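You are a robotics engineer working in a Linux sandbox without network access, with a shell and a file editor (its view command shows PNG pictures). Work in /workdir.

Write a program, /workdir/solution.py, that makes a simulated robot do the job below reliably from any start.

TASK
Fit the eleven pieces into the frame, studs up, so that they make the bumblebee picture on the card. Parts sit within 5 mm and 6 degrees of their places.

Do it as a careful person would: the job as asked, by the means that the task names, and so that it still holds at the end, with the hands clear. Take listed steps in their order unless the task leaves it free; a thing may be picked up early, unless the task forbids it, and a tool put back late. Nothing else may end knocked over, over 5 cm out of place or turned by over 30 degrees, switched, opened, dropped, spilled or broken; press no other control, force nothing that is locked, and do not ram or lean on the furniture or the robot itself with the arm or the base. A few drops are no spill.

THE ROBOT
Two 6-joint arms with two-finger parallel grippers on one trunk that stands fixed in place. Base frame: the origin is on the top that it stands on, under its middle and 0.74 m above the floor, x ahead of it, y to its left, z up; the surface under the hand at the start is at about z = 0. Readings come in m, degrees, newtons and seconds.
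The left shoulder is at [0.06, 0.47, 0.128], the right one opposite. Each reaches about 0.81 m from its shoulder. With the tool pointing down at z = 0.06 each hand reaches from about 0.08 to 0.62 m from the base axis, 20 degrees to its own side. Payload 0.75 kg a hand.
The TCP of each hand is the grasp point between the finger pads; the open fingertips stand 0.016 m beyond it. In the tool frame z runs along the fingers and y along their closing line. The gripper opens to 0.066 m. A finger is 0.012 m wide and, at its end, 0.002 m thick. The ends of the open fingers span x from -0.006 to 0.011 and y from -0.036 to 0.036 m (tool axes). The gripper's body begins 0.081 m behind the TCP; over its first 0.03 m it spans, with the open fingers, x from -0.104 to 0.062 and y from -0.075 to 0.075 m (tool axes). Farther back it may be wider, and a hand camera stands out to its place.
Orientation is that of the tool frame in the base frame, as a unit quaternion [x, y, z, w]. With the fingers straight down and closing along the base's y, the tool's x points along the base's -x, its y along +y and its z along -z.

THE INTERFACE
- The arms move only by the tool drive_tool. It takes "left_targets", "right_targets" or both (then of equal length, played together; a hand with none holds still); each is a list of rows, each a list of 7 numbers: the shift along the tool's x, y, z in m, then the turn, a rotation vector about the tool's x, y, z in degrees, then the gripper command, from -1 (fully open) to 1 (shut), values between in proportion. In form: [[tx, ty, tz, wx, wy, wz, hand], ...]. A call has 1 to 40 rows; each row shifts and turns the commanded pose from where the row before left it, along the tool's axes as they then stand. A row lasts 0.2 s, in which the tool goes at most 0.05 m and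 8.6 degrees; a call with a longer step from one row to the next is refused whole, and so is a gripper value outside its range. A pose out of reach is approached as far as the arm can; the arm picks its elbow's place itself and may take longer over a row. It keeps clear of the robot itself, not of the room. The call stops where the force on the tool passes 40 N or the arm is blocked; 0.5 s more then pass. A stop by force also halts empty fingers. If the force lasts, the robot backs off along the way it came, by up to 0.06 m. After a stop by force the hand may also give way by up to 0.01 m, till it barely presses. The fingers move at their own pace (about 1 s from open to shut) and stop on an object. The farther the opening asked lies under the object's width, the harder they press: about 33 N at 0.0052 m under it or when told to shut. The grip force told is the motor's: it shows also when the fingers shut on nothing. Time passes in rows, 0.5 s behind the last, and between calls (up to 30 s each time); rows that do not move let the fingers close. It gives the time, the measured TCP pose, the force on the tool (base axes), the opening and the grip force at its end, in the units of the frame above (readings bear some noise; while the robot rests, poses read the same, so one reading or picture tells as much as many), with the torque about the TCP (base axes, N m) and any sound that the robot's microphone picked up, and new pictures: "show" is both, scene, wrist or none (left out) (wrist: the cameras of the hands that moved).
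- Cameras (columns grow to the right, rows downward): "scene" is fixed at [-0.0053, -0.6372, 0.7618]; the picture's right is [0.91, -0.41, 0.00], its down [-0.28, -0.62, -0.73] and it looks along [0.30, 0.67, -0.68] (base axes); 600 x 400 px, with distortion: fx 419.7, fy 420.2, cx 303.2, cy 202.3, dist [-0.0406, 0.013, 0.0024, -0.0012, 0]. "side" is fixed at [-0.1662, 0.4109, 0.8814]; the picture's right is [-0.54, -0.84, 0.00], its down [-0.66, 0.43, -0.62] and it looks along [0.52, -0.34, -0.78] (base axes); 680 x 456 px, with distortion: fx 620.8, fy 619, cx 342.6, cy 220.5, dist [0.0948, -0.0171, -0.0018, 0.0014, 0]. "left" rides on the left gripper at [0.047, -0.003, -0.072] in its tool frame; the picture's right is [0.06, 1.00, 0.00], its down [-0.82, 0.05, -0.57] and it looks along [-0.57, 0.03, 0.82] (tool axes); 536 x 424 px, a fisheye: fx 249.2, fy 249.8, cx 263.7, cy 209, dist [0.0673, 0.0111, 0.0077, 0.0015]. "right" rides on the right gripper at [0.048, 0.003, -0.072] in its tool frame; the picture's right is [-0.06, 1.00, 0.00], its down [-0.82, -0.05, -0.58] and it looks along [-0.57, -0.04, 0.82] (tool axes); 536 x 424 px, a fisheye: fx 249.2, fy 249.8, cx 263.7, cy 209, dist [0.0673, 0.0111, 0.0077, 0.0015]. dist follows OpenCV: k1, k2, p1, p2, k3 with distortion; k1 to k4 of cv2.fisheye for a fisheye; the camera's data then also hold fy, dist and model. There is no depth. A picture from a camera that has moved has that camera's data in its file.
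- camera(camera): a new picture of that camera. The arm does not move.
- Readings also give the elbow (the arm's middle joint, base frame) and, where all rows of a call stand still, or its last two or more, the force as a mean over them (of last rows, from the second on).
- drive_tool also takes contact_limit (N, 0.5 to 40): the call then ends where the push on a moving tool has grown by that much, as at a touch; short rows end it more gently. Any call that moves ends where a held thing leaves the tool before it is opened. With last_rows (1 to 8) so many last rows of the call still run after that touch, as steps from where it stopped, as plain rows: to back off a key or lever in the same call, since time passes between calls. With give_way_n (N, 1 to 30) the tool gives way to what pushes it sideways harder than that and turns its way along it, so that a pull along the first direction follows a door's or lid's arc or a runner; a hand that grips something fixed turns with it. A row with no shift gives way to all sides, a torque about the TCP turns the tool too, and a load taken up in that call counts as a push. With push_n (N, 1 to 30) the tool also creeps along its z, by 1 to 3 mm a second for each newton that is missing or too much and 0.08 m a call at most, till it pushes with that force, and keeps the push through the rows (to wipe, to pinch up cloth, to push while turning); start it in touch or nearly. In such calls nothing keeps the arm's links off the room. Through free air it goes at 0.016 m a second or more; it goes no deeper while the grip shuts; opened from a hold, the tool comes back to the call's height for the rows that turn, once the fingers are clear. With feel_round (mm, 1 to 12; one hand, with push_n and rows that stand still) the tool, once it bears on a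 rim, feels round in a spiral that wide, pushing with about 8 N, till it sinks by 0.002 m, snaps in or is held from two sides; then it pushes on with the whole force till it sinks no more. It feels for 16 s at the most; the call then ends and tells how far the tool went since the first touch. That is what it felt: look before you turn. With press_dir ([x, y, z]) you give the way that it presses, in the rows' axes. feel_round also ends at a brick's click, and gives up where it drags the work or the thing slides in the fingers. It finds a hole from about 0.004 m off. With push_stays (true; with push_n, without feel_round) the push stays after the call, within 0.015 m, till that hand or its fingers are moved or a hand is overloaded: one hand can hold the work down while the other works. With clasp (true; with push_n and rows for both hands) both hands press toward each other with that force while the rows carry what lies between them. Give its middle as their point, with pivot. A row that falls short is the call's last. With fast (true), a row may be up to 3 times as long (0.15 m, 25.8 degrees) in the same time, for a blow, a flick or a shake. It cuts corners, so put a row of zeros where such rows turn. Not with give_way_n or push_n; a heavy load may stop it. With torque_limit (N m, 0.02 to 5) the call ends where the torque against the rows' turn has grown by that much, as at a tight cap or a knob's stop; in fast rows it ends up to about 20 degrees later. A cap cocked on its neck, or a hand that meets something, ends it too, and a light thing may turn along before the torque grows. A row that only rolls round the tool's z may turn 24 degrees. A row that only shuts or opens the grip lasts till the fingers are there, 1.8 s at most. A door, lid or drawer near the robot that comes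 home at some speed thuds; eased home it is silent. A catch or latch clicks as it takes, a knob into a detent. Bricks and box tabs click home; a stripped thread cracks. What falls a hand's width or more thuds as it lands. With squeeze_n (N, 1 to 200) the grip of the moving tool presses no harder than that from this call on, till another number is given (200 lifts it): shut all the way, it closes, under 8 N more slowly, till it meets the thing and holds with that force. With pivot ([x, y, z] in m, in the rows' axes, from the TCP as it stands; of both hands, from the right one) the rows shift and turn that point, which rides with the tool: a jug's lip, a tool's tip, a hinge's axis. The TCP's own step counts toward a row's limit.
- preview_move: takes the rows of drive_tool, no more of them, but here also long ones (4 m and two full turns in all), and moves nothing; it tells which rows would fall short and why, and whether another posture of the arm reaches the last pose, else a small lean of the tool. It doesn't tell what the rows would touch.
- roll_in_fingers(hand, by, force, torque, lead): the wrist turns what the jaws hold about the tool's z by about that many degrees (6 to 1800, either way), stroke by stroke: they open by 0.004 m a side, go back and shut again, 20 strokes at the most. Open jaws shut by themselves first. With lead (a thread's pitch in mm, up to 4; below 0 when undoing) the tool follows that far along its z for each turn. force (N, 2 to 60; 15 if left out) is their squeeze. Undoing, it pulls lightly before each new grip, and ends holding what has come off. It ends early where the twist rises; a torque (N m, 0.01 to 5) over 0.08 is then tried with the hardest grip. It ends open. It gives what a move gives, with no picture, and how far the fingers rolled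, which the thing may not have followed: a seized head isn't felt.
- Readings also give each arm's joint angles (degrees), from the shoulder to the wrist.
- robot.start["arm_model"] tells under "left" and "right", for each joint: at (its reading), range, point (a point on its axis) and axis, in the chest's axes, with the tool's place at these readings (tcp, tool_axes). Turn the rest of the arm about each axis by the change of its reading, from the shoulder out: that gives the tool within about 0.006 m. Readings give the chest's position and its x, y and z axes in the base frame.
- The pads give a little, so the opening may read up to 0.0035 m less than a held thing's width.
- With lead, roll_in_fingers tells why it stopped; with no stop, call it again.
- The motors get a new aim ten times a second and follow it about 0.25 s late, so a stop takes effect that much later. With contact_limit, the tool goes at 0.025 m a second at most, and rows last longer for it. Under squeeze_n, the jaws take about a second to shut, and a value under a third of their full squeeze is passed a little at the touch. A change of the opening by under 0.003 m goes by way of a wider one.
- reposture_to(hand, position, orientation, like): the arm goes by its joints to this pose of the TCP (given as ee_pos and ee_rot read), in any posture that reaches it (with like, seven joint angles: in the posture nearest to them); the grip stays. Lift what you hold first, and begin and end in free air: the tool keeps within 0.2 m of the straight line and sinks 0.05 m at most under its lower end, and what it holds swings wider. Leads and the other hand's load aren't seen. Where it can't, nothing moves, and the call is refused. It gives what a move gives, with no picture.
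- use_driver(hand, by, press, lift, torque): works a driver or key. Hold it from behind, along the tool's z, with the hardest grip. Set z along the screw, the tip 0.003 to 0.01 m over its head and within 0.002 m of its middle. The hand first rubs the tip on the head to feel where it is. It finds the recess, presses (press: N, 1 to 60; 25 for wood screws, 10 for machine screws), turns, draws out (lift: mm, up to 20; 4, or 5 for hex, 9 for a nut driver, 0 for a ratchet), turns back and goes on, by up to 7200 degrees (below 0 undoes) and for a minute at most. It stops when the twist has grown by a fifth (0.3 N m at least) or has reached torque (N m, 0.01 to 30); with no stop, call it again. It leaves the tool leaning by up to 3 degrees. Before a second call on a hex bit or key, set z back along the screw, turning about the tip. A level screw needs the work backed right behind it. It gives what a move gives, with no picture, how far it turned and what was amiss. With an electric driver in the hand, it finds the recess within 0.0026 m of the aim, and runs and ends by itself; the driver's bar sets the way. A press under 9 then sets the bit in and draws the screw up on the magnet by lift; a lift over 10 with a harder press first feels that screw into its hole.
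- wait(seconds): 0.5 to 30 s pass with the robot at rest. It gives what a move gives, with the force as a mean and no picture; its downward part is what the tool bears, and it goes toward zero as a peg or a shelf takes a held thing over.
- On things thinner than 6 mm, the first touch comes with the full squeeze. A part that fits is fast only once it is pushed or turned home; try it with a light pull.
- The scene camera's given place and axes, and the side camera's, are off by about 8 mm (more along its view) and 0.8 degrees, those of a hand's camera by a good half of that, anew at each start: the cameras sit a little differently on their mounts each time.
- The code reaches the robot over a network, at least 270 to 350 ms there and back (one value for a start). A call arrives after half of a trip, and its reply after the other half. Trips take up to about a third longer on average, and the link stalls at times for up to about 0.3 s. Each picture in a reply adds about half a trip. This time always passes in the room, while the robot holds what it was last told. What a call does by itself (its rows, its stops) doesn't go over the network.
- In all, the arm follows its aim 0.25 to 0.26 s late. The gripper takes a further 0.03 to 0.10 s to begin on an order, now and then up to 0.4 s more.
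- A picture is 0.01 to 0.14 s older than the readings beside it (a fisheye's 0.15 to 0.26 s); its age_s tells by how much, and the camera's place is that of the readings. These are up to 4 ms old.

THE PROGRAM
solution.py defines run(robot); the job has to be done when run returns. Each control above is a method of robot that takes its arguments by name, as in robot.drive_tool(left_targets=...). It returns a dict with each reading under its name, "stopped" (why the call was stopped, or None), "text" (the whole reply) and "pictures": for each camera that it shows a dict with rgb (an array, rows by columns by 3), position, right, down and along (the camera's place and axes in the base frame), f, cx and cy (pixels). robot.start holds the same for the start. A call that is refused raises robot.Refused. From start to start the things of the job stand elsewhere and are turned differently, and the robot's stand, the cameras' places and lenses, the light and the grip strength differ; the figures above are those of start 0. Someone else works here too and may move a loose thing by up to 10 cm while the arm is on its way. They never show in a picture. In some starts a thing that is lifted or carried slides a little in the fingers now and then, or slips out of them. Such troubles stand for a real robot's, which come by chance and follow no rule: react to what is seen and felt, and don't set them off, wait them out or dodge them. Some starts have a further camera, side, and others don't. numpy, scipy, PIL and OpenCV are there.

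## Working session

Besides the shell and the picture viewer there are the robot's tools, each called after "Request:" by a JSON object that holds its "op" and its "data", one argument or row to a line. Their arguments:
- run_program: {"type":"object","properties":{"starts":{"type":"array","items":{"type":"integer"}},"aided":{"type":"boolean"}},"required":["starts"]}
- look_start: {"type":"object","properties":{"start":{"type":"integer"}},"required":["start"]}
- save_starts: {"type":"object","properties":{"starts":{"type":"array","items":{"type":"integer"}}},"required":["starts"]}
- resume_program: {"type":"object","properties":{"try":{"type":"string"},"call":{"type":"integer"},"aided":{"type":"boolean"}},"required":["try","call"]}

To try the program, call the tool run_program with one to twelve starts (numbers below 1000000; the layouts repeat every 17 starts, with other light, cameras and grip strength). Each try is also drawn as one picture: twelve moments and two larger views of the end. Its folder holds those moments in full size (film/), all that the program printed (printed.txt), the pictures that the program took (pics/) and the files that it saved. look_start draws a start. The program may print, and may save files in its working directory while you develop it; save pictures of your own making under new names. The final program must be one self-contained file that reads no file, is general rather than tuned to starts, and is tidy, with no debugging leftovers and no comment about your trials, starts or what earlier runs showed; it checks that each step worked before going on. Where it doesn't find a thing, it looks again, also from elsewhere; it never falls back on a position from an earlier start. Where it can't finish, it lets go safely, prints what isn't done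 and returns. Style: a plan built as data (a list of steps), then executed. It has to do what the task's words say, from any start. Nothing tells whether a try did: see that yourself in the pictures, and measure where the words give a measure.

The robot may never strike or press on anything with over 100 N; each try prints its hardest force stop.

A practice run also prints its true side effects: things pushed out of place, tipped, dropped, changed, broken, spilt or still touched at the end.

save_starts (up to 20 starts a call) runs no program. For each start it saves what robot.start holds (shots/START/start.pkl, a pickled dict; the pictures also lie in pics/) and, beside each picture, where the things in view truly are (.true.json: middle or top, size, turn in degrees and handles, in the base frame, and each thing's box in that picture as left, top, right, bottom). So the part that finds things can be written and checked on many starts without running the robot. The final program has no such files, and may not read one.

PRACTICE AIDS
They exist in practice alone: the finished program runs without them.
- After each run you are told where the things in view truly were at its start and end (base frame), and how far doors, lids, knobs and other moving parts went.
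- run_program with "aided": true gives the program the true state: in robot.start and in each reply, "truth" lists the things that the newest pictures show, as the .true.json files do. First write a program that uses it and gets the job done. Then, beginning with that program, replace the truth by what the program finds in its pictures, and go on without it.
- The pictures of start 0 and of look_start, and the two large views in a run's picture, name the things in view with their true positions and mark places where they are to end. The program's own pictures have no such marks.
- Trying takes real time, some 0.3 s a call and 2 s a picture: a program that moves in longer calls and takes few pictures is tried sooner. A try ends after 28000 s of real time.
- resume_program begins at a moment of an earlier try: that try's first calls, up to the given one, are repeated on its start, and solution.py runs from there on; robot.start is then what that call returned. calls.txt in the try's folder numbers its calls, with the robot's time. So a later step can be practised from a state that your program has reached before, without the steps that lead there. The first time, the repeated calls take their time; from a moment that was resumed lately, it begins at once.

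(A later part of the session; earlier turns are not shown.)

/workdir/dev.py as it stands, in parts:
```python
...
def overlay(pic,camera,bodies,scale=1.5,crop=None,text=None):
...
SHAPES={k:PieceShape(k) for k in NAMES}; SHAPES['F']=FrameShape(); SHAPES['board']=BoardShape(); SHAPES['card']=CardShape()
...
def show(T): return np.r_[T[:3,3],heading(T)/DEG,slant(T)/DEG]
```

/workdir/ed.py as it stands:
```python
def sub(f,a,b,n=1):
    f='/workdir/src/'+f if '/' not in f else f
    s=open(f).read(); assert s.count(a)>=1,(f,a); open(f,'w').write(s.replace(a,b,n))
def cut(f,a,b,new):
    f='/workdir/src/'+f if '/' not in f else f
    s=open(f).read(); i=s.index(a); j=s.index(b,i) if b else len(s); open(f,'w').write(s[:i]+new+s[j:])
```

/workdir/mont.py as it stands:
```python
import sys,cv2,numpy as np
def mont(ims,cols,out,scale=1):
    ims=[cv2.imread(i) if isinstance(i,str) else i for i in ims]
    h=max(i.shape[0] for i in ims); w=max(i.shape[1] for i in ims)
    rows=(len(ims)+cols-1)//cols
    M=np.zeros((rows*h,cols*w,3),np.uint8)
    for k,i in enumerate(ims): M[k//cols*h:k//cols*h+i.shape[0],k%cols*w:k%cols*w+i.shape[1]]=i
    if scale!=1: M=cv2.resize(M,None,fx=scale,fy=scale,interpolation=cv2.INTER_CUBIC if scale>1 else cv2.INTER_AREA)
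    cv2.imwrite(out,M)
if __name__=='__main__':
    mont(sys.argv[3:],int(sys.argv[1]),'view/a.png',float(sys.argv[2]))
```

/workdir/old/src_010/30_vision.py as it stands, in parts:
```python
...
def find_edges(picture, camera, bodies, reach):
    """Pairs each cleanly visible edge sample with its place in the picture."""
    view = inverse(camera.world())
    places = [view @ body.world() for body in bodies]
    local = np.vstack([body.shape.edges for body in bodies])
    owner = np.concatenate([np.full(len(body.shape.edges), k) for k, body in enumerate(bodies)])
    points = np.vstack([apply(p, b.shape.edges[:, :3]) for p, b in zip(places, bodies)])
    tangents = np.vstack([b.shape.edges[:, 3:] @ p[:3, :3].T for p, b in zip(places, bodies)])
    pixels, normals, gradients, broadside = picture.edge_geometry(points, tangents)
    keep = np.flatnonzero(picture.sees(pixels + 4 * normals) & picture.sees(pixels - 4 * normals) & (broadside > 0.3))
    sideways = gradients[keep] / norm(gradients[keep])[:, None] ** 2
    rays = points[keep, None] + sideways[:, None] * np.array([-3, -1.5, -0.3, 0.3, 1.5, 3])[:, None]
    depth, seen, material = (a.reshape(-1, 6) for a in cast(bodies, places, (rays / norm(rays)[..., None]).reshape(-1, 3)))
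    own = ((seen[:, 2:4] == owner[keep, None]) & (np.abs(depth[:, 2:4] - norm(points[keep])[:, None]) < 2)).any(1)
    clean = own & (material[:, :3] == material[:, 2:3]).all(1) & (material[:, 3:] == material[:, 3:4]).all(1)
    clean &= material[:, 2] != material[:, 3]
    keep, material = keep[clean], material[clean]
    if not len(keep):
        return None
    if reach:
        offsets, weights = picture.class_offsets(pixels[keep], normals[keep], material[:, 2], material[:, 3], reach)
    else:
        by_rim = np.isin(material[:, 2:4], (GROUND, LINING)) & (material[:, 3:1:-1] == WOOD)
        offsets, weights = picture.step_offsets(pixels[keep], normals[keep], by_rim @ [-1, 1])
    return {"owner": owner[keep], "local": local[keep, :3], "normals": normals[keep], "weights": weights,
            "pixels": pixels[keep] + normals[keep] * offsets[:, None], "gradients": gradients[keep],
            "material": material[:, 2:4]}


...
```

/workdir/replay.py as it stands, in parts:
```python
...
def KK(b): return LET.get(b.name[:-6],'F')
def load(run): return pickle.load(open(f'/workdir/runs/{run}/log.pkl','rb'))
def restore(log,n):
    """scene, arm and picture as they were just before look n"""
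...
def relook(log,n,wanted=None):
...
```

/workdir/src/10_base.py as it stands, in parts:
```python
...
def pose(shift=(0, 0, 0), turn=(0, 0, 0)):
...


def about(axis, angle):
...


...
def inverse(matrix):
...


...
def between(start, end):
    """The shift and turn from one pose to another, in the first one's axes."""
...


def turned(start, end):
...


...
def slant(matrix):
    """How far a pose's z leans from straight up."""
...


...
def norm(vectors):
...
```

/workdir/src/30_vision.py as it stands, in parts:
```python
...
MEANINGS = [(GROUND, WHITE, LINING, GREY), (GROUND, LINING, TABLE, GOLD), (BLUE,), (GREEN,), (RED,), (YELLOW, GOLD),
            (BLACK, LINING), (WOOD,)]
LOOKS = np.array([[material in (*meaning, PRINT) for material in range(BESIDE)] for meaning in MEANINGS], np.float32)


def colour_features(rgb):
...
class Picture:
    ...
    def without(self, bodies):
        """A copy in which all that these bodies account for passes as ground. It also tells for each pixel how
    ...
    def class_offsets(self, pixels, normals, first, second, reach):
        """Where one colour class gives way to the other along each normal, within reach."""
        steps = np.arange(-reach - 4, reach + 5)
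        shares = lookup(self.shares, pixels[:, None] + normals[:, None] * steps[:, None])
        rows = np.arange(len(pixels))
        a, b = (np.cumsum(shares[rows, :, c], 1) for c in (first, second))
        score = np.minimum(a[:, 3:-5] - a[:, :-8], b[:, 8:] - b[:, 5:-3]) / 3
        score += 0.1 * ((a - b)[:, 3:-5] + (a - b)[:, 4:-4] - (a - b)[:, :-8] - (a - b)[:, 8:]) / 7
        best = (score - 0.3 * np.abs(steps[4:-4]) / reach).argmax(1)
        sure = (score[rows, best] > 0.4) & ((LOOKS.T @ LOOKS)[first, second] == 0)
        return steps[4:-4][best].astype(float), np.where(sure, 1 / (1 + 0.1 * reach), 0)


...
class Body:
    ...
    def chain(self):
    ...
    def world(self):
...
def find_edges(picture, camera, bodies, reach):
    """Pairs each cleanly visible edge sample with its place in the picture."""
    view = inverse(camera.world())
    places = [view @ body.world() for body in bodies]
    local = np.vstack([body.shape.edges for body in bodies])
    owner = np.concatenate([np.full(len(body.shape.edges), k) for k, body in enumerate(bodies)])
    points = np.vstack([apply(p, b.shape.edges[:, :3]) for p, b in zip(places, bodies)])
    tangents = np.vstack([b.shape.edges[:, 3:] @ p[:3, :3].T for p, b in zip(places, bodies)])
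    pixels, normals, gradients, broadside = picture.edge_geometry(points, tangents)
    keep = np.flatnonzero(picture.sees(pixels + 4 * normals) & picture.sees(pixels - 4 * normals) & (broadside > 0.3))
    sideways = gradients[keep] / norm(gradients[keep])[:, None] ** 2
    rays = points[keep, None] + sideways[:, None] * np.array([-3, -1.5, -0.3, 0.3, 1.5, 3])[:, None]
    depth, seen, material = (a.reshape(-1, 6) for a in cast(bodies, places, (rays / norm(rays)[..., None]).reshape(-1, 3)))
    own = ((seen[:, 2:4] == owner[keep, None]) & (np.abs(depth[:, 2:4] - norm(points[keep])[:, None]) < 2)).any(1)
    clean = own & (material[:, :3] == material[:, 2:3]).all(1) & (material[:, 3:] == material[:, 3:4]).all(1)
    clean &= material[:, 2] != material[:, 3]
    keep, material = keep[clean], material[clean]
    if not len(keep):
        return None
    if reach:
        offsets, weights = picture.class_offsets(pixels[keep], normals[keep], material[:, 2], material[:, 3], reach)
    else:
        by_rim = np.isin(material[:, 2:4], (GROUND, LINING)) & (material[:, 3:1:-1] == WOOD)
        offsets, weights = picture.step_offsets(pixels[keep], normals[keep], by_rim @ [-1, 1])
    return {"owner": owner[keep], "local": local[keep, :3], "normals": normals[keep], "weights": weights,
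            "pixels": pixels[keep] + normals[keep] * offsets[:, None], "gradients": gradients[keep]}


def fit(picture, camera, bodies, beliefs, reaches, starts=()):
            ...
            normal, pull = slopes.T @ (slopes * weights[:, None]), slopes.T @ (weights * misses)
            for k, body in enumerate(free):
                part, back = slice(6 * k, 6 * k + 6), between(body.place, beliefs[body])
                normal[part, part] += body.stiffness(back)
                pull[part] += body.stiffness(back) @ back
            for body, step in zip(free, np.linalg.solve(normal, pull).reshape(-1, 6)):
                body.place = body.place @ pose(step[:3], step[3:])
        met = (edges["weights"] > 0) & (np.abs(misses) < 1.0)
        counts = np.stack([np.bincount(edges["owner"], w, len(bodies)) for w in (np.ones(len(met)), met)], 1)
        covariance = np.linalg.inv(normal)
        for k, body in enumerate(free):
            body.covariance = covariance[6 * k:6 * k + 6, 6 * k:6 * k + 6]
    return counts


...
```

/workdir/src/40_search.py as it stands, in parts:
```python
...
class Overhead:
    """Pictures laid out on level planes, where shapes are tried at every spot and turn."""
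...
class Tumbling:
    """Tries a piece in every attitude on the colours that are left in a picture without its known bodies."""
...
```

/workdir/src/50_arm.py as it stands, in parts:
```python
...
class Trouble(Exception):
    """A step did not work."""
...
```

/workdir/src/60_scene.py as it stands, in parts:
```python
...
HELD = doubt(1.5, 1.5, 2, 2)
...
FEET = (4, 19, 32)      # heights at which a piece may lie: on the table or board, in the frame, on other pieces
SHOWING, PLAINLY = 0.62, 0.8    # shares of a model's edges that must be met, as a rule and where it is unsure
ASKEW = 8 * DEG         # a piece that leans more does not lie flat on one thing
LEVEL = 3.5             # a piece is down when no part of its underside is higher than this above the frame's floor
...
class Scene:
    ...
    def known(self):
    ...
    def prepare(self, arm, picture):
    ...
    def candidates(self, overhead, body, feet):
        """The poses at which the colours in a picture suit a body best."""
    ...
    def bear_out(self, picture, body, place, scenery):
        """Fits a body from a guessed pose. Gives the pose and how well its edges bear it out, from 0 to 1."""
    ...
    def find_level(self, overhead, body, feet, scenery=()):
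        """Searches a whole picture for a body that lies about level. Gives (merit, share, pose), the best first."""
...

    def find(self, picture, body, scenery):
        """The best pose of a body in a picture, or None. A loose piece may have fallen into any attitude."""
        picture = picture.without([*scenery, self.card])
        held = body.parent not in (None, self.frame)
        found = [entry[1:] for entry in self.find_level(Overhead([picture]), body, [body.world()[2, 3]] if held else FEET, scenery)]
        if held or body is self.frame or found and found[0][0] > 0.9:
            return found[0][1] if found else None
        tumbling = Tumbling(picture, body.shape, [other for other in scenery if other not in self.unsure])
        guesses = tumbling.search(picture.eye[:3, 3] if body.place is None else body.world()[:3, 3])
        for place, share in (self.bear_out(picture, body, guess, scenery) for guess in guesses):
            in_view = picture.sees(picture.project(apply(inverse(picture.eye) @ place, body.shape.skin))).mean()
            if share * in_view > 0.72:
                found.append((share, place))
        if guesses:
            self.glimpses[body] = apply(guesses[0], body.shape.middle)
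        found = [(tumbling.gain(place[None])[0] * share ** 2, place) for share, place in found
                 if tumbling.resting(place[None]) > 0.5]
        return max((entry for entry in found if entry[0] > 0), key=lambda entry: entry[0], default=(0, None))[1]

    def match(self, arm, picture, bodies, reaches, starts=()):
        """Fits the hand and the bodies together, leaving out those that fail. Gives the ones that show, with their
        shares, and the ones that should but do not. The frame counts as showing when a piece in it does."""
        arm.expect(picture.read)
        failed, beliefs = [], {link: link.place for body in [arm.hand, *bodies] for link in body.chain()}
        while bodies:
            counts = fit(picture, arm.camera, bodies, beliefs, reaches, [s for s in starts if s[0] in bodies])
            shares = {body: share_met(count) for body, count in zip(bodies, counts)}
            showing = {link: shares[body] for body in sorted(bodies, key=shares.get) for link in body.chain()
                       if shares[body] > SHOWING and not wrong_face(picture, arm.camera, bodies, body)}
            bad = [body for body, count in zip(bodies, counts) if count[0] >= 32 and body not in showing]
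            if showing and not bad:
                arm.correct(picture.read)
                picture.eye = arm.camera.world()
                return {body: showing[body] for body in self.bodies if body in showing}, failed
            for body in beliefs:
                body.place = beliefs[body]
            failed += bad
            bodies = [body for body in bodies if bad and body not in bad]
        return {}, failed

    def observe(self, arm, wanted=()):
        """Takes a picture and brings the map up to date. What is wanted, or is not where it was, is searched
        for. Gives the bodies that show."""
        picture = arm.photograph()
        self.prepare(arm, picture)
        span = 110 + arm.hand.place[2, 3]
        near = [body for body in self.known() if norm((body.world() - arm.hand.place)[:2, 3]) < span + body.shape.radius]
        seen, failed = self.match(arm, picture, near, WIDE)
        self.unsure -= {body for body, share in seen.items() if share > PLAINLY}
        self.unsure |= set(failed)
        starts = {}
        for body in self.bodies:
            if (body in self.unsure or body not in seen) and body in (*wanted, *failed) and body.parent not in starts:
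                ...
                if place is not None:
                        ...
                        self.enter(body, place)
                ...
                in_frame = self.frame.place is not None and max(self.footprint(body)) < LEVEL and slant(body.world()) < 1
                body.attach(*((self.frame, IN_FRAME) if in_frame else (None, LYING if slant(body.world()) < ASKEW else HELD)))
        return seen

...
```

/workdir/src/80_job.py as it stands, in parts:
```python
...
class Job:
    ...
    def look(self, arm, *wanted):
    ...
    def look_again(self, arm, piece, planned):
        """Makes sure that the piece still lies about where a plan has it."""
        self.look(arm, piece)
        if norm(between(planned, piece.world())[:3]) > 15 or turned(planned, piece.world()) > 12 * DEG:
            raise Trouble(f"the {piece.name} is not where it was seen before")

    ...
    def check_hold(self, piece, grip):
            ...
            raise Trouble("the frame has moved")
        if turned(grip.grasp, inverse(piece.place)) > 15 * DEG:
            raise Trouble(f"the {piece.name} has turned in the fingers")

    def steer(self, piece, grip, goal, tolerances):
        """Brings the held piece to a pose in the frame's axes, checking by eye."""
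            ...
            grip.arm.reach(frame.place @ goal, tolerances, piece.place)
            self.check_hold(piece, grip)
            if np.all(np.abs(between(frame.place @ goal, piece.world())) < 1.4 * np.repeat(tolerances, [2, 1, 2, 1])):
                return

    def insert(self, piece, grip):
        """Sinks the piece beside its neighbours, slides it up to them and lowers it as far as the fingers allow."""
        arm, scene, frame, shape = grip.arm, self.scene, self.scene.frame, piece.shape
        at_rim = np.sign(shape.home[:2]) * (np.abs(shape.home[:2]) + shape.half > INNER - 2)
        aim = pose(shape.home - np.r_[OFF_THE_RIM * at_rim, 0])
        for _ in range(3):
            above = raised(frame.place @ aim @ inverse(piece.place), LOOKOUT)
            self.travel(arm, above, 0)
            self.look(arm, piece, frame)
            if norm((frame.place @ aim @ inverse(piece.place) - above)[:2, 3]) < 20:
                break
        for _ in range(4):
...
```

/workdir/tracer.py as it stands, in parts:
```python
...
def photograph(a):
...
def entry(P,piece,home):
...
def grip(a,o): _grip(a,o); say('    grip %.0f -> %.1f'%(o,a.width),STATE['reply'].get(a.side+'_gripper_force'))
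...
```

```bash
cd /workdir && grep -hE "TROUBLE|RIGHT|FALLEN|MISSING|TUMBLE|NUDGE|NOGRIP|FAULTS|sound" runs/012_start{42,43,44,45}/trace.txt | sed -e 's/look\(#[0-9]*\) \(.\) .*hand moved \[[^]]*\]/\1 \2/' | cut -c1-200
```

```text
   0.0 FAULTS {np.str_('G'): ('tumble', 0.79, 77, 90, 108), np.str_('L'): ('tumble', 0.43, 82, 0, 115), np.str_('N'): ('tumble', 0.84, 65, 90, 112)}
  61.5 TUMBLE N 35 [ 236.  105.  111. -154.   35.]
  64.6 TROUBLE staged drop
 434.2 TUMBLE G 27 [242. -77. 105. 143.  38.]
 437.6 TROUBLE staged drop
 442.2   #65 r  FALLEN G at [ 256. -135.   20.] slant 177 true [ 256. -138.   18.] tilt 180 4.8s
 442.2 RIGHT G right w23 open 41 at [-25. -12.   6.] hand slant 31 lean -3 z 22 from [ 256. -134.   28. -152.  177.] | rest [ 254. -123.   54.  120.   70.] hand slant 80 lean 0 z 79 0.2s
 449.3   #66 r  FALLEN G at [ 256. -134.   19.] slant 178 true [ 256. -138.   18.] tilt 180 2.4s
 454.0   #67 r  FALLEN G at [ 256. -134.   18.] slant 179 true [ 256. -138.   18.] tilt 180 1.8s
 483.2   #70 r  MISSING G true [ 269. -151.   18.] tilt 0 glimpse [ 332. -175.   40.] 6.4s
 566.6 TUMBLE L 32 [ 382. -275.  105.   35.   31.]
 569.6 TROUBLE staged drop
   0.0 FAULTS {np.str_('O'): ('tumble', 0.78, 59, 0, 108), np.str_('C'): ('tumble', 0.96, 81, 90, 101), np.str_('H'): ('tumble', 0.35, 64, 90, 102)}
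 114.7 TROUBLE the left arm did not get there: stopped in row 11 (left hand): the held thing left the tool; the commanded pose is now the measured one
 119.0   #20 l  FALLEN P at [321. 150.  27.] slant 16 true [321. 149.  27.] tilt 15 3.2s
 126.2   #21 l  FALLEN P at [321. 150.  27.] slant 16 true [321. 149.  27.] tilt 15 2.6s
 130.5   #22 l  FALLEN P at [321. 150.  27.] slant 16 true [321. 149.  27.] tilt 15 2.1s
 176.3 TROUBLE the pronged piece is not where it was seen before
 280.2 TUMBLE O 39 [293. -64. 100.  60.  48.]
 283.4 TROUBLE staged drop
 286.8   #42 r  off [  1.6  32.    8.2 -13.6 -27.7 122.8] true [ -1.  30.  -2. 125.] FALLEN O at [322.  -4.  33.] slant 25 true [321.  -6.  34.] tilt 25 3.2s
 300.2   #43 l  off [  1.8  31.5   8.5 -14.4 -25.8 122.4] true [ -1.  30.  -2. 125.] FALLEN O at [322.  -5.  34.] slant 24 true [321.  -6.  34.] tilt 25 2.5s
 305.0   #44 l  off [  1.8  31.7   8.8 -13.9 -26.5 122.5] true [ -1.  30.  -2. 125.] FALLEN O at [322.  -5.  34.] slant 24 true [321.  -6.  34.] tilt 25 2.0s
 543.0 TROUBLE the right arm did not get there: stopped in row 9 (right hand): the held thing left the tool; the commanded pose is now the measured one
 767.4   #103 r  MISSING C true [ 268. -181.   18.] tilt 0 2.4s
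 767.4 TROUBLE the chunky piece does not show
 770.9 TROUBLE the right arm did not get there: stopped in row 1 (right hand): the held thing left the tool; the commanded pose is now the measured one
 815.2 TUMBLE C 41 [357.  57. 108. -51.  49.]
 819.1 TROUBLE staged drop
 838.6   #109 l  off [-15.8  16.8   9.   10.5 -21.7  59.2] true [-17.  15.  -2.  60.] FALLEN C at [366.  72.  34.] slant 23 true [366.  70.  34.] tilt 22 1.9s
 845.1   #110 l  off [-15.3  16.7   8.5  10.  -21.1  59. ] true [-17.  15.  -2.  60.] FALLEN C at [366.  72.  34.] slant 22 true [366.  70.  34.] tilt 22 1.9s
 922.1 TUMBLE H 34 [319. 247.  85. 139.  33.]
 924.9 TROUBLE staged drop
   0.0 FAULTS {np.str_('B'): ('tumble', 0.87, 55, 0, 117), np.str_('N'): ('tumble', 0.65, 83, 90, 106), np.str_('O'): ('tumble', 0.95, 82, 90, 90)}
  63.4 TUMBLE N 33 [287. 145.  86.  35.  32.]
  66.2 TROUBLE staged drop
  71.2   #12 l  FALLEN N at [314. 145.  31.] slant 15 true [315. 144.  32.] tilt 15 3.3s
  76.4   #13 l  FALLEN N at [315. 145.  30.] slant 15 true [315. 144.  32.] tilt 15 3.4s
  81.2   #14 l  FALLEN N at [315. 145.  30.] slant 15 true [315. 144.  32.] tilt 15 2.4s
 231.7 TUMBLE O 32 [290.  38.  84. -35.  36.]
 235.1 TROUBLE staged drop
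 239.8   #32 r  FALLEN O at [297. 104.  23.] slant 179 true [297. 103.  26.] tilt 180 6.7s
 239.8 RIGHT O left w23 open 41 at [25. 12.  6.] hand slant 30 lean -1 z 25 from [297. 105.  31.  30. 179.] | rest [300. 211.  44.  90.  80.] hand slant 70 lean -0 z 70 0.5s
 251.1   #33 l  FALLEN O at [297. 104.  25.] slant 179 true [297. 103.  26.] tilt 180 2.3s
 255.7   #34 l  MISSING O true [297. 103.  26.] tilt 180 glimpse [297. 102.  28.] 5.3s
 255.7 TROUBLE the short stepped piece does not show
 266.9   #35 l  FALLEN O at [297. 103.  25.] slant 179 true [297. 103.  26.] tilt 180 1.9s
 266.9 RIGHT O left w23 open 41 at [-25. -12.   6.] hand slant 30 lean -1 z 27 from [297. 103.  33.  31. 179.] | rest [300. 211.  44. -90.  80.] hand slant 70 lean 0 z 70 0.5s
 274.0   #36 l  FALLEN O at [296. 104.  25.] slant 179 true [297. 103.  26.] tilt 180 2.2s
 278.7   #37 l  FALLEN O at [296. 104.  25.] slant 179 true [297. 103.  26.] tilt 180 2.2s
 304.0   #40 l  MISSING O true [252. 197.  33.] tilt 90 glimpse [266. 305.  60.] 8.3s
 316.4   #42 l  FALLEN O at [252. 198.  32.] slant 96 true [252. 197.  33.] tilt 90 4.3s
 316.4 RIGHT O left w47 open 65 at [12. 15. 11.] hand slant 51 lean -0 z 47 from [252. 206.  33.   2.  96.] | rest [300. 240.  13. -90.  10.] hand slant 35 lean 0 z 27 0.3s
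 325.0   #43 l  FALLEN O at [252. 198.  32.] slant 90 true [252. 197.  33.] tilt 90 2.0s
 331.4   #44 l  FALLEN O at [252. 198.  31.] slant 90 true [252. 197.  33.] tilt 90 2.5s
 430.3 TUMBLE B 35 [312. 129. 111. -53.  33.]
 433.4 TROUBLE staged drop
 859.2 TROUBLE the right arm did not get there: stopped in row 17 (right hand): the held thing left the tool; the commanded pose is now the measured one
   0.0 FAULTS {np.str_('L'): ('tumble', 0.82, 70, -90, 106), np.str_('G'): ('tumble', 0.7, 71, -90, 118), np.str_('O'): ('tumble', 0.58, 83, -90, 108)}
 178.0 TUMBLE O 33 [208. -74.  98. 164.  33.]
 181.3 TROUBLE staged drop
 186.1   #33 r  FALLEN O at [158. -76.  17.] slant 12 true [161. -79.  17.] tilt 12 5.4s
 193.7   #34 r  FALLEN O at [159. -76.  17.] slant 12 true [161. -79.  17.] tilt 12 2.9s
 198.4   #35 r  FALLEN O at [159. -76.  17.] slant 12 true [161. -79.  17.] tilt 12 2.8s
 417.4 TUMBLE G 31 [ 306.  -94.  120. -125.   31.]
 420.7 TROUBLE staged drop
 494.6 TUMBLE L 30 [ 338. -141.   82.   50.   30.]
 497.4 TROUBLE staged drop
 558.3   #88 r  MISSING S true [122.  27.   9.] tilt 0 glimpse [116.  29.  24.] 3.5s
 558.3 TROUBLE the square piece does not show
```

```bash
cd /workdir && awk '$1>440 && $1<690' runs/012_start41/trace.txt | grep -vE "reach|grip " | cut -c1-250
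```

```text
 443.0   look#63 r F199/202 G104/114 P81/81 T!9/9 O83/85 B36/36 N113/113 hand moved [ 0.  -0.1 -0.1]  off [-0.2  0.8  0.  -0.1 -0.   0.3] true [ 0.  1. -1.  1.] 2.3s
 443.0 PLAN L right w23 at [24.  0.] tilt -0 lean 0 cost 0.0 open 41 card 59 from [ 345. -320.    9.  -90.    0.] home
 455.7   look#64 r L106/107 hand moved [-1.6 -0.9 -1.8]  1.6s
 459.9   look#65 r L84/86 hand moved [-0.4  0.2 -0.3]  1.8s
 467.9   look#66 r L72/72 hand moved [0. 0. 0.]  held [-0.1 -0.   0.7  0.3 -0.1  0.2] 1.7s
 471.2   look#67 r F110/111 L59/59 G113/113 P70/70 T65/69 O80/81 M!1/1 B20/20 N23/23 hand moved [0.2 0.7 0.3]  off [-1.2 -4.9 64.4  0.5 -0.3  0.5] true [-1. -5. 64.  1.] held [-0.2 -0.1  0.9  0.2 -0.1  0.3] 2.0s
 471.2     entry [3.9 4.5] room 3.5
 477.7   look#68 r F53/55 L70/70 G105/105 P68/68 T!11/11 O33/33 hand moved [-0.6 -0.7  0.2]  off [ 3.   1.9 21.9 -0.3 -0.4 -0.1] true [ 3.  2. 21.  0.] held [-0.3 -0.1  1.2  0.3 -0.5  0.1] 1.8s
 480.1   look#69 r F53/55 L70/70 G108/108 P68/68 T!10/10 O32/32 hand moved [0.1 0.1 0.1]  off [ 2.7  3.4 22.   0.1 -0.2 -0. ] true [ 3.  4. 21.  0.] held [-0.3 -0.1  1.2  0.4 -0.5  0.1] 2.4s
 489.6   look#70 r F26/26 L42/46 G88/88 P62/62 T!14/14 O32/34 N!2/2 hand moved [ 0.3 -0.1 -0.1]  off [-0.9 -1.2 12.4 -0.4 -0.5  0.1] true [-1. -1. 11.  0.] held [-0.5 -0.1  1.4  0.1 -0.5  0.1] 2.2s
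 495.0   look#71 r F106/106 L63/63 G96/96 P65/65 T39/39 O57/59 N!12/13 hand moved [-0.2  0.1  0.1]  off [-0.2 -1.1 -0.  -0.1  0.   0.2] true [ 0. -1. -1.  0.] 2.6s
 495.0 PLAN S left w47 at [0. 0.] tilt -10 lean 0 cost 0.7 open 65 card 23 from [ 130.  261.    9. -124.    0.] home
 505.3   look#72 l F23/23 S113/114 hand moved [-0.2 -1.3  0.7]  2.5s
 509.9   look#73 l S!5/126 hand moved [0. 0. 0.]  MISSING S true [161. 309.  18.] tilt 0 glimpse [163. 298.  44.] 3.3s
 509.9 TROUBLE the square piece does not show
 518.0   look#74 l F196/252 S118/118 T60/69 M37/39 B48/61 hand moved [ 1.  -1.5  1.2]  2.7s
 518.0 PLAN S left w47 at [0. 0.] tilt -0 lean 0 cost 0.2 open 65 card 26 from [ 163.  308.    9. -124.    0.] home
 522.2   look#75 l F88/100 S117/118 hand moved [-0.2 -0.   0.5]  1.6s
 526.8   look#76 l S113/114 hand moved [ 0.3  0.  -0.2]  1.7s
 535.4   look#77 l F38/38 S98/101 hand moved [0.  0.1 0.1]  held [-0.5  0.   0.3 -0.1 -0.2 -0. ] 1.8s
 538.8 TUMBLE S 31 [ 294.   45.  103. -151.   30.]
 541.8 TROUBLE staged drop
 545.0   look#78 l F159/170 S113/118 L86/92 G100/111 P!1/1 T91/104 O77/78 M23/23 B124/124 N42/42 hand moved [ 1.1  3.7 -0.8]  off [ -28.8    6.3   21.  -164.   -43.8   -1.4] true [-29.   8.  -1.  29.] FALLEN S at [322.  35.  31.] slant 170 true [321.
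 545.0 RIGHT S right w47 open 65 at [15.  0.  5.] hand slant 42 lean -10 z 35 from [320.  34.  39. -61. 170.] | rest [ 330. -126.   32.  -90.   90.] hand slant 45 lean 0 z 48 0.2s
 559.9   look#79 r F49/53 S114/128 L!3/3 G90/92 P22/22 T90/93 O63/67 M!7/7 B45/47 N28/28 hand moved [1.3 0.3 0.9]  off [ -28.9    6.    20.8 -162.7  -43.1   -3.7] true [-29.   8.  -1.  29.] FALLEN S at [322.  35.  31.] slant 168 true [321.  34.  32.]
 564.9   look#80 r F40/55 S102/117 L26/30 G68/71 P!17/17 T35/38 O22/23 M!10/11 N!10/10 hand moved [ 0.1 -0.3 -0.4]  off [ -29.6    5.9   20.8 -163.7  -43.2   -4.3] true [-29.   8.  -1.  29.] FALLEN S at [321.  35.  31.] slant 169 true [321.  34.  32.
 573.5   look#81 r F58/62 S44/63 L!17/17 G90/92 P23/23 T31/33 O56/59 B32/32 N31/31 hand moved [ 0.3 -0.4  0.1]  off [ -24.1    3.3   63.1 -164.4  -45.5   -6.1] true [-24.   5.  41.  30.] held [-1.  -0.2  0.5  2.4  0.   0.2] 2.4s
 582.3   look#82 r F163/185 L55/83 G82/88 P66/66 T60/70 O70/72 M34/34 B83/83 N99/99 hand moved [-0.8  0.  -0.2]  6.2s
 598.1   look#83 r F118/130 L61/98 G79/84 P63/64 T34/36 O62/62 B74/77 N87/87 hand moved [-0.2  0.4 -0.2]  MISSING S true [ 331. -118.   33.] tilt 90 glimpse [ 336. -112.   48.] 4.6s
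 606.6   look#84 r F111/112 S35/53 L74/78 G!14/14 P69/69 T!4/4 O91/94 M!4/4 B88/90 N114/114 hand moved [-0.5 -1.3 -0.6]  FALLEN S at [ 334. -120.   57.] slant 105 true [ 331. -118.   33.] tilt 90 4.4s
 606.6 RIGHT S right w47 open 65 at [ -0. -16.   8.] hand slant 23 lean 16 z 73 from [ 334. -112.   59.  175.  105.] | rest [ 330. -146.   22.    0.   35.] hand slant 55 lean 0 z 38 0.3s
 615.2   look#85 r F83/87 C!4/4 L43/47 G56/56 P69/69 O34/36 N87/87 hand moved [-0.  -0.2 -0.7]  MISSING S true [ 331. -118.   33.] tilt 90 glimpse [ 333. -115.   51.] 3.6s
 615.2 TROUBLE the square piece does not show
 623.0   look#86 r F126/130 L70/70 G25/25 P71/71 T!11/11 O95/97 M!13/13 B112/113 N115/115 hand moved [0.4 0.7 0.2]  MISSING S true [ 331. -118.   33.] tilt 90 glimpse [ 336. -113.   56.] 4.9s
 630.6   look#87 r F97/98 C!37/47 S45/58 L102/103 G31/31 P55/56 T!5/5 O44/55 B33/35 N65/65 hand moved [-1.  -0.5  2.1]  FALLEN S at [ 335. -119.   38.] slant 90 true [ 331. -118.   33.] tilt 90 8.0s
 630.6 RIGHT S left w47 open 65 at [15. -0. 11.] hand slant 45 lean -2 z 53 from [ 335. -127.   39.  169.   90.] | rest [ 300. -150.    9.   90.    0.] hand slant 45 lean 0 z 20 0.3s
 650.3   look#88 l F66/68 C126/132 S35/38 L48/48 G85/96 P43/43 T20/21 O77/84 B!3/4 N!4/4 hand moved [-1.9 -1.4 -0.4]  FALLEN S at [ 332. -118.   34.] slant 91 true [ 331. -118.   33.] tilt 90 2.6s
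 657.2   look#89 l F42/47 C89/98 S44/45 L51/51 G56/60 P!3/3 O!8/8 hand moved [-0.  -0.3 -0. ]  FALLEN S at [ 332. -118.   33.] slant 91 true [ 331. -118.   33.] tilt 90 1.8s
 669.1   look#90 l F63/64 C121/127 S36/46 L48/48 G74/80 P!2/2 T!4/5 O!10/10 hand moved [-0.2  0.5 -0.4]  held [ 1.  -0.   0.4 -0.6 -1.1  0.7] 1.9s
 677.1   look#91 l F!10/10 C67/83 S41/61 hand moved [-0.7 -0.2 -0.2]  2.0s
 689.1   look#92 l F45/45 C77/92 S109/114 L34/34 P!11/11 N!7/7 hand moved [ 1.   0.1 -0.8]  2.0s
 689.1 NOGRIP L [300. -53.  19. -92.   4.]
 689.1 NUDGE L right start in piece [-49.7  24.2  11.6] slant 165 stroke [ -0.4 -13.    0. ]
```

```bash
cd /workdir && export OMP_NUM_THREADS=1 OPENBLAS_NUM_THREADS=1 && python - <<'E'
from replay import *
log=load('012_start41')
for e in log:
    if e['tag']=='pic' and 68<=e['n']<=101:
        p,d,par=e['bodies']['L']; F=e['bodies']['F'][0]
        W=F@p if par=='F' else p
        tr=[r for r in e['raw'] if r['name'].startswith('large')]
        o=between(F@pose(SHAPES['L'].home),W); o[3:]/=DEG
        print(e['n'],par,o,e['unsure'],tr and (tr[0]['centre'],tr[0]['tilt']))
E
python mont.py 3 0.9 runs/012_start41/ov/0{78,83,84,87,92,93}.jpg
```

```text
68 hand [ -77.99 -301.6    -7.89  179.92   -0.33    0.26] [] ([0.303, -0.058, 0.048], 0)
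69 hand [ -77.96 -301.56   -8.23  179.52   -0.01    0.42] [] ([0.305, -0.058, 0.048], 1)
70 hand [ -78.04 -301.52   -8.26  179.48   -0.02    0.58] [] ([0.3, -0.054, 0.039], 0)
71 None [-0.86 -1.24  0.   -0.01  0.    0.11] ['L'] ([0.3, -0.055, 0.026], 0)
72 F [-0.15 -1.1  -0.04 -0.05  0.03  0.16] [] ([0.3, -0.055, 0.026], 0)
73 F [-0.15 -1.1  -0.04 -0.05  0.03  0.16] [] ([0.3, -0.055, 0.026], 0)
74 F [-0.15 -1.1  -0.04 -0.05  0.03  0.16] ['S', 'F'] ([0.3, -0.055, 0.026], 0)
75 F [-0.15 -1.1  -0.04 -0.05  0.03  0.16] [] ([0.3, -0.055, 0.026], 0)
76 F [-0.15 -1.1  -0.04 -0.05  0.03  0.16] [] ([0.3, -0.055, 0.026], 0)
77 F [-0.15 -1.1  -0.04 -0.05  0.03  0.16] [] ([0.3, -0.055, 0.026], 0)
78 F [-0.15 -1.1  -0.04 -0.05  0.03  0.16] ['S', 'F'] ([0.3, -0.055, 0.026], 0)
79 F [-0.43 -1.24  0.02 -0.31 -0.06 -0.22] [] ([0.3, -0.055, 0.026], 0)
80 F [-0.56 -1.24  0.03 -0.3  -0.06 -0.15] [] ([0.3, -0.055, 0.026], 0)
81 F [-0.42 -1.56  0.08 -0.2  -0.2  -0.12] [] ([0.3, -0.055, 0.026], 0)
82 F [-0.37 -1.31  0.03 -0.25 -0.25 -0.27] [] ([0.3, -0.055, 0.026], 0)
83 None [ 6.38 -0.33  8.82 -2.92 -3.53  1.61] ['S'] ([0.3, -0.055, 0.026], 0)
84 None [ 5.83 -0.46  6.87 -2.92 -3.66  1.33] ['S'] ([0.3, -0.055, 0.026], 0)
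85 None [ 2.03 -2.28  4.49 -3.08 -3.6  -1.03] [] ([0.3, -0.055, 0.026], 0)
86 None [ 1.13 -2.08  3.85 -3.1  -3.55 -0.23] ['S', 'F'] ([0.3, -0.055, 0.026], 0)
87 None [ 1.38 -2.04  3.58 -3.09 -3.48 -0.93] ['S'] ([0.3, -0.055, 0.026], 0)
88 None [ 1.07 -1.13  2.66 -3.12 -2.8   0.98] ['C'] ([0.3, -0.055, 0.026], 0)
89 None [ 0.34 -1.95  2.43 -3.1  -2.74  0.36] [] ([0.3, -0.055, 0.026], 0)
90 None [ 0.21 -1.95  2.28 -3.06 -2.61  0.3 ] [] ([0.3, -0.055, 0.026], 0)
91 None [ 0.12 -1.98  1.91 -3.05 -2.51  0.23] [] ([0.3, -0.055, 0.026], 0)
92 None [ 0.12 -2.02  1.91 -3.05 -2.51  0.22] ['S'] ([0.3, -0.055, 0.026], 0)
93 None [-1.65 -1.58  1.32 -2.93 -2.53 -1.77] [] ([0.3, -0.055, 0.026], 0)
94 None [-0.05 -2.03  0.67 -2.94 -2.32 -0.08] ['L'] ([0.299, -0.055, 0.026], 0)
95 None [ 0.03 -2.57  1.57 -2.7  -2.23 -1.19] ['F', 'L'] ([0.299, -0.055, 0.026], 0)
96 None [ 0.22 -2.82  2.26 -2.52 -2.14 -1.32] [] ([0.299, -0.055, 0.026], 0)
97 None [-0.15 -3.57  2.44 -2.42 -2.1  -1.39] [] ([0.299, -0.055, 0.026], 0)
98 None [-0.01 -4.44  2.59 -2.32 -2.04 -1.14] ['F', 'L'] ([0.301, -0.05, 0.026], 0)
99 None [-3.56 -1.29  2.35 -2.25 -1.97  0.01] [] ([0.301, -0.05, 0.026], 0)
100 F [-4.1  -0.59  0.65 -2.29 -1.59  0.7 ] ['F', 'L'] ([0.301, -0.05, 0.026], 0)
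101 F [-3.87 -0.4   0.8  -1.74 -1.4   0.6 ] [] ([0.301, -0.05, 0.026], 0)
```

View /workdir/view/a.png

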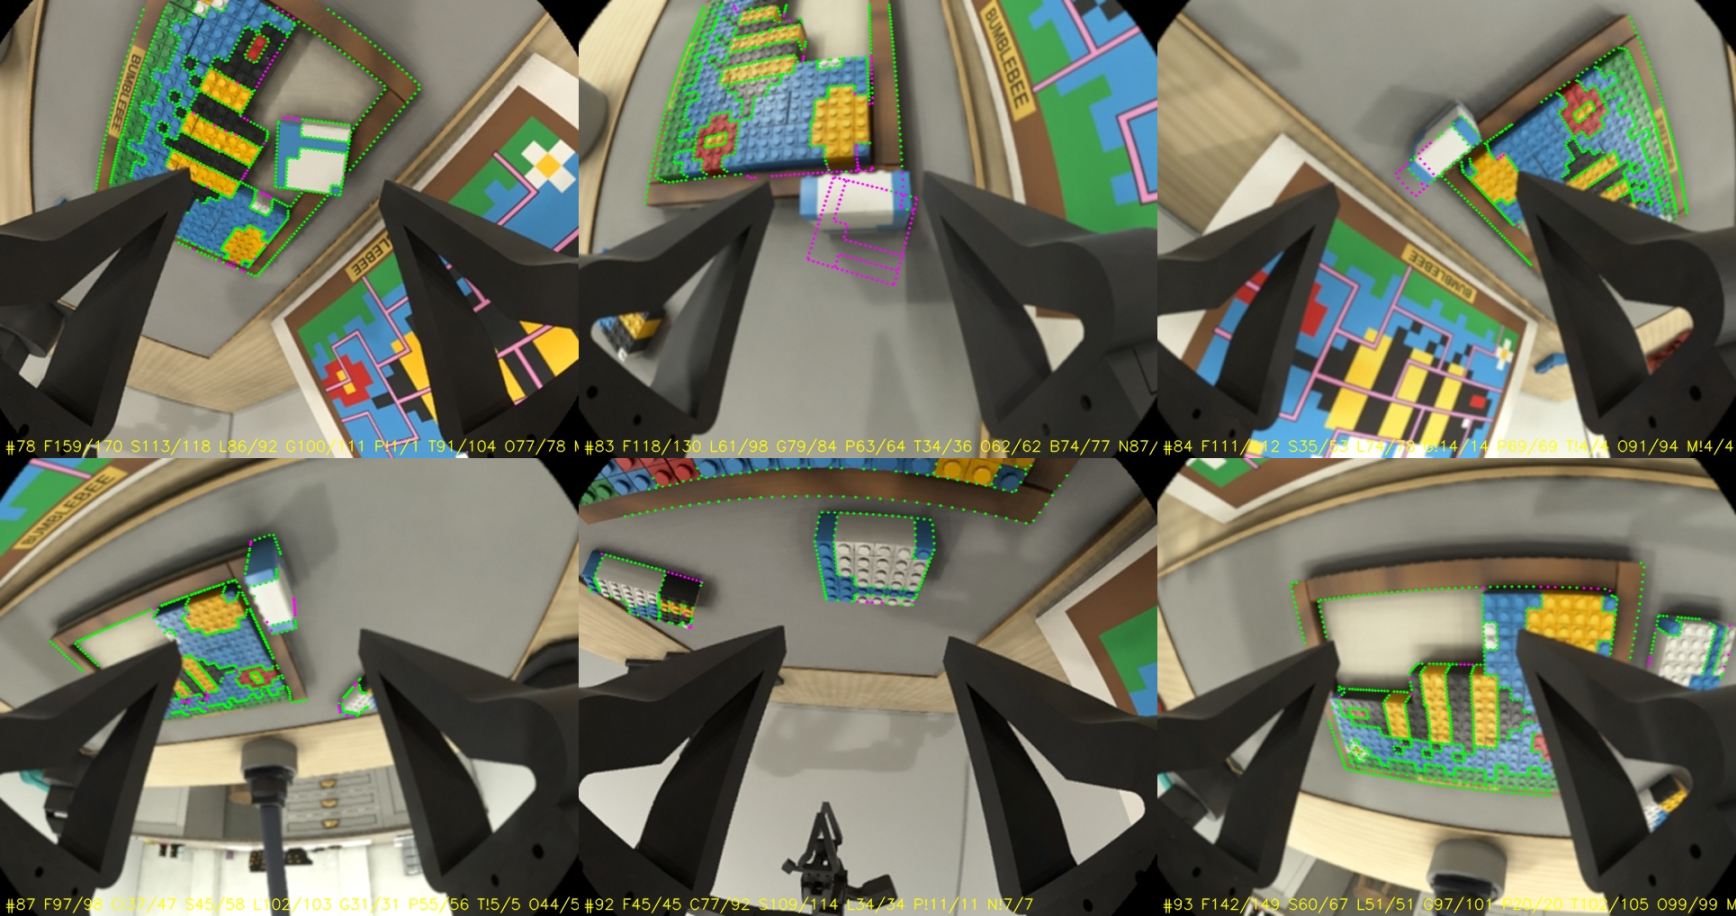

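```bash
cd /workdir && export OMP_NUM_THREADS=1 OPENBLAS_NUM_THREADS=1 && python - <<'E'
from replay import *
log=load('012_start41'); ims=[]
S,a,e=restore(log,82); p=a.photograph(); S.prepare(a,p)
near=[b for b in S.known() if norm((b.world()-a.hand.place)[:2,3])<200+b.shape.radius]
bel={l:l.place for b in [a.hand,*near] for l in b.chain()}
c=fit(p,a.camera,near,bel,WIDE); print({KK(b):tuple(x) for b,x in zip(near,c)})
ims.append(overlay(p,a.camera,near,1.7))
S,a,p,seen=relook(log,82); ims.append(overlay(p,a.camera,S.known(),1.7))
mont(ims,2,'view/a.png')
E
```

```text
{'F': (np.float64(182.0), np.float64(170.0)), 'C': (np.float64(0.0), np.float64(0.0)), 'S': (np.float64(76.0), np.float64(44.0)), 'L': (np.float64(30.0), np.float64(29.0)), 'G': (np.float64(84.0), np.float64(78.0)), 'P': (np.float64(66.0), np.float64(66.0)), 'T': (np.float64(72.0), np.float64(63.0)), 'O': (np.float64(72.0), np.float64(71.0)), 'M': (np.float64(29.0), np.float64(29.0)), 'B': (np.float64(83.0), np.float64(83.0)), 'N': (np.float64(99.0), np.float64(99.0))}
```

View /workdir/view/a.png

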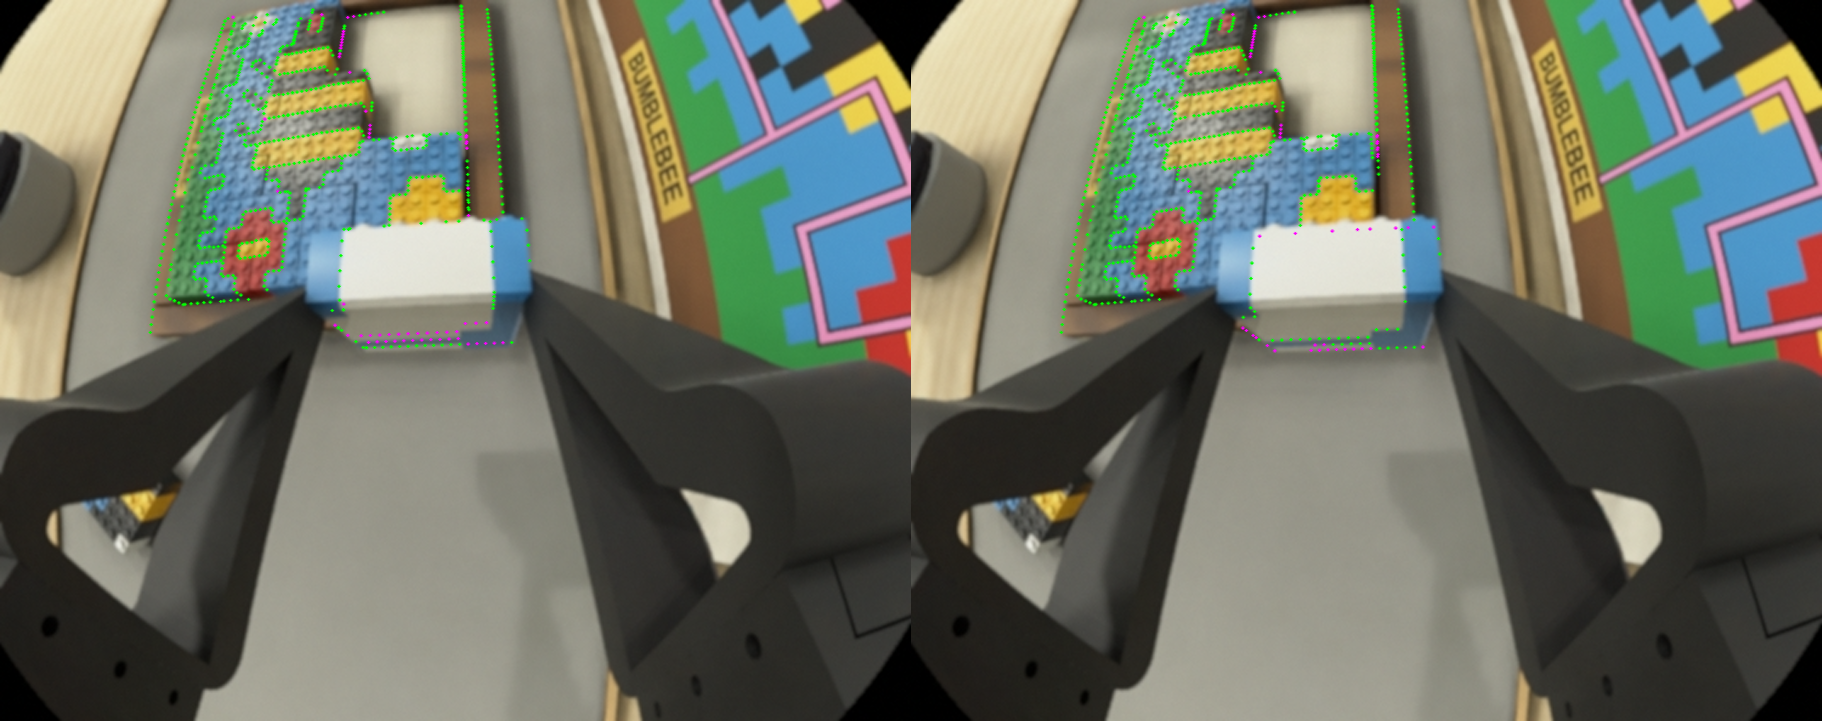

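```bash
cd /workdir && export OMP_NUM_THREADS=1 OPENBLAS_NUM_THREADS=1 && python - <<'E'
from ed import *
sub('30_vision.py',"for meaning in MEANINGS], np.float32)\n","for meaning in MEANINGS], np.float32)\nALIKE = LOOKS.T @ LOOKS > 0\n")
sub('30_vision.py',"& ((LOOKS.T @ LOOKS)[first, second] == 0)","& ~ALIKE[first, second]")
sub('30_vision.py','''"gradients": gradients[keep]}''','''"gradients": gradients[keep],
            "faint": ALIKE[material[:, 2], material[:, 3]]}''')
sub('30_vision.py',"""        counts = np.stack([np.bincount(edges["owner"], w, len(bodies)) for w in (np.ones(len(met)), met)], 1)
""","""        counts = np.stack([np.bincount(edges["owner"], w, len(bodies)) for w in (1 - (edges["faint"] & ~met) / 2, met)], 1)
""")
sub('60_scene.py',"""            failed += bad
""","""            failed = failed or bad
""")
sub('60_scene.py',"""        shares, and the ones that should but do not. The frame""","""        shares, and the ones that fail first, as those may hide others. The frame""")
sub('60_scene.py',"LYING if slant(body.world()) < ASKEW else HELD","LYING if slant(body.world()) < FLAT else HELD")
sub('60_scene.py',"ASKEW = 8 * DEG         # a piece that leans more does not lie flat on one thing","FLAT, ASKEW = 1.5 * DEG, 8 * DEG    # a piece surely lies flat if it leans less, and surely not if it leans more")
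cut('60_scene.py',"    def find(self, picture, body, scenery):","        tumbling = Tumbling(",'''    def find_held(self, picture, piece, scenery):
        """The best pose of a piece that has slid or swung between the fingertips, or None."""
        swings = piece.parent.world() @ about(Y, np.arange(-90, 91, 6) * DEG) @ piece.place
        guesses = [*self.candidates(Overhead([picture]), piece, [piece.world()[2, 3]]), *swings]
        place, share = max((self.bear_out(picture, piece, guess, scenery) for guess in guesses), key=lambda entry: entry[1])
        return place if share > FAIRLY else None

    def find(self, picture, body, scenery):
        """The best pose of a body in a picture, or None. A loose piece may have fallen into any attitude."""
        picture = picture.without([*scenery, self.card])
        if body.parent not in (None, self.frame):
            return self.find_held(picture, body, scenery)
        found = [entry[1:] for entry in self.find_level(Overhead([picture]), body, FEET, scenery)]
        if body is self.frame or found and found[0][0] > 0.9:
            return found[0][1] if found else None
''')
sub('60_scene.py',"if share * in_view > 0.72:","if share * in_view > FAIRLY:")
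sub('60_scene.py',"SHOWING, PLAINLY = 0.62, 0.8    # shares of a model's edges that must be met, as a rule and where it is unsure",
"# Shares of a model's edges that must be met: as a rule, for a guessed attitude, and for a body that is unsure.\nSHOWING, FAIRLY, PLAINLY = 0.62, 0.72, 0.8")
cut('80_job.py',"        self.look(arm, piece)\n\n    def check_hold","    def steer(",'''        self.check_hold(piece, grip)

    def check_hold(self, piece, grip, *others):
        self.look(grip.arm, piece, *others)
        if turned(grip.grasp, inverse(piece.place)) > 15 * DEG:
            raise Trouble(f"the {piece.name} has turned in the fingers")

    def watch(self, piece, grip):
        """Looks at the held piece and the frame. Neither may have moved far."""
        frame, before = self.scene.frame, self.scene.frame.place
        self.check_hold(piece, grip, frame)
        if norm((frame.place - before)[:2, 3]) > 15:
            raise Trouble("the frame has moved")

''')
sub('80_job.py',"""piece.place)
            self.check_hold(piece, grip)
            if np.all""","""piece.place)
            self.watch(piece, grip)
            if np.all""")
sub('80_job.py',"""                self.check_hold(piece, grip)
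                if scene.footprint""","""                self.watch(piece, grip)
                if scene.footprint""")
sub('80_job.py',"            self.look(arm, piece, frame)\n","            self.check_hold(piece, grip, frame)\n")
E
python - <<'E'
from replay import *
ims=[]
for run,n in (('012_start41',82),('012_start10',77),('012_start41',84),('012_start44',34)):
    log=load(run); t=time.time(); S,a,p,seen=relook(log,n); ims.append(overlay(p,a.camera,S.known(),1.2)); print(run,n,''.join(map(KK,seen)),[KK(b) for b in S.unsure],time.time()-t,[(KK(b),show(b.world())) for b in S.pieces.values() if b.place is not None and slant(b.world())>.03])
mont(ims,2,'view/a.png')
E
```

```text
012_start41 82 FGPTOMBN ['S'] 2.882885694503784 [('S', array([ 329.45, -124.94,   89.75,   80.27,   91.04]))]
012_start10 77 FLGTN [] 3.46040678024292 [('L', array([319.15,   3.54,  73.95, -95.84,  47.93]))]
012_start41 84 FSLPOBN [] 3.0497288703918457 [('S', array([ 333.93, -112.2 ,   59.45,  175.18,  105.36])), ('L', array([299.46, -56.45,  22.53, -91.07,   4.73]))]
012_start44 34 FPN ['O'] 2.3551907539367676 [('O', array([296.53, 103.67,  32.8 ,  31.1 , 179.26]))]
```

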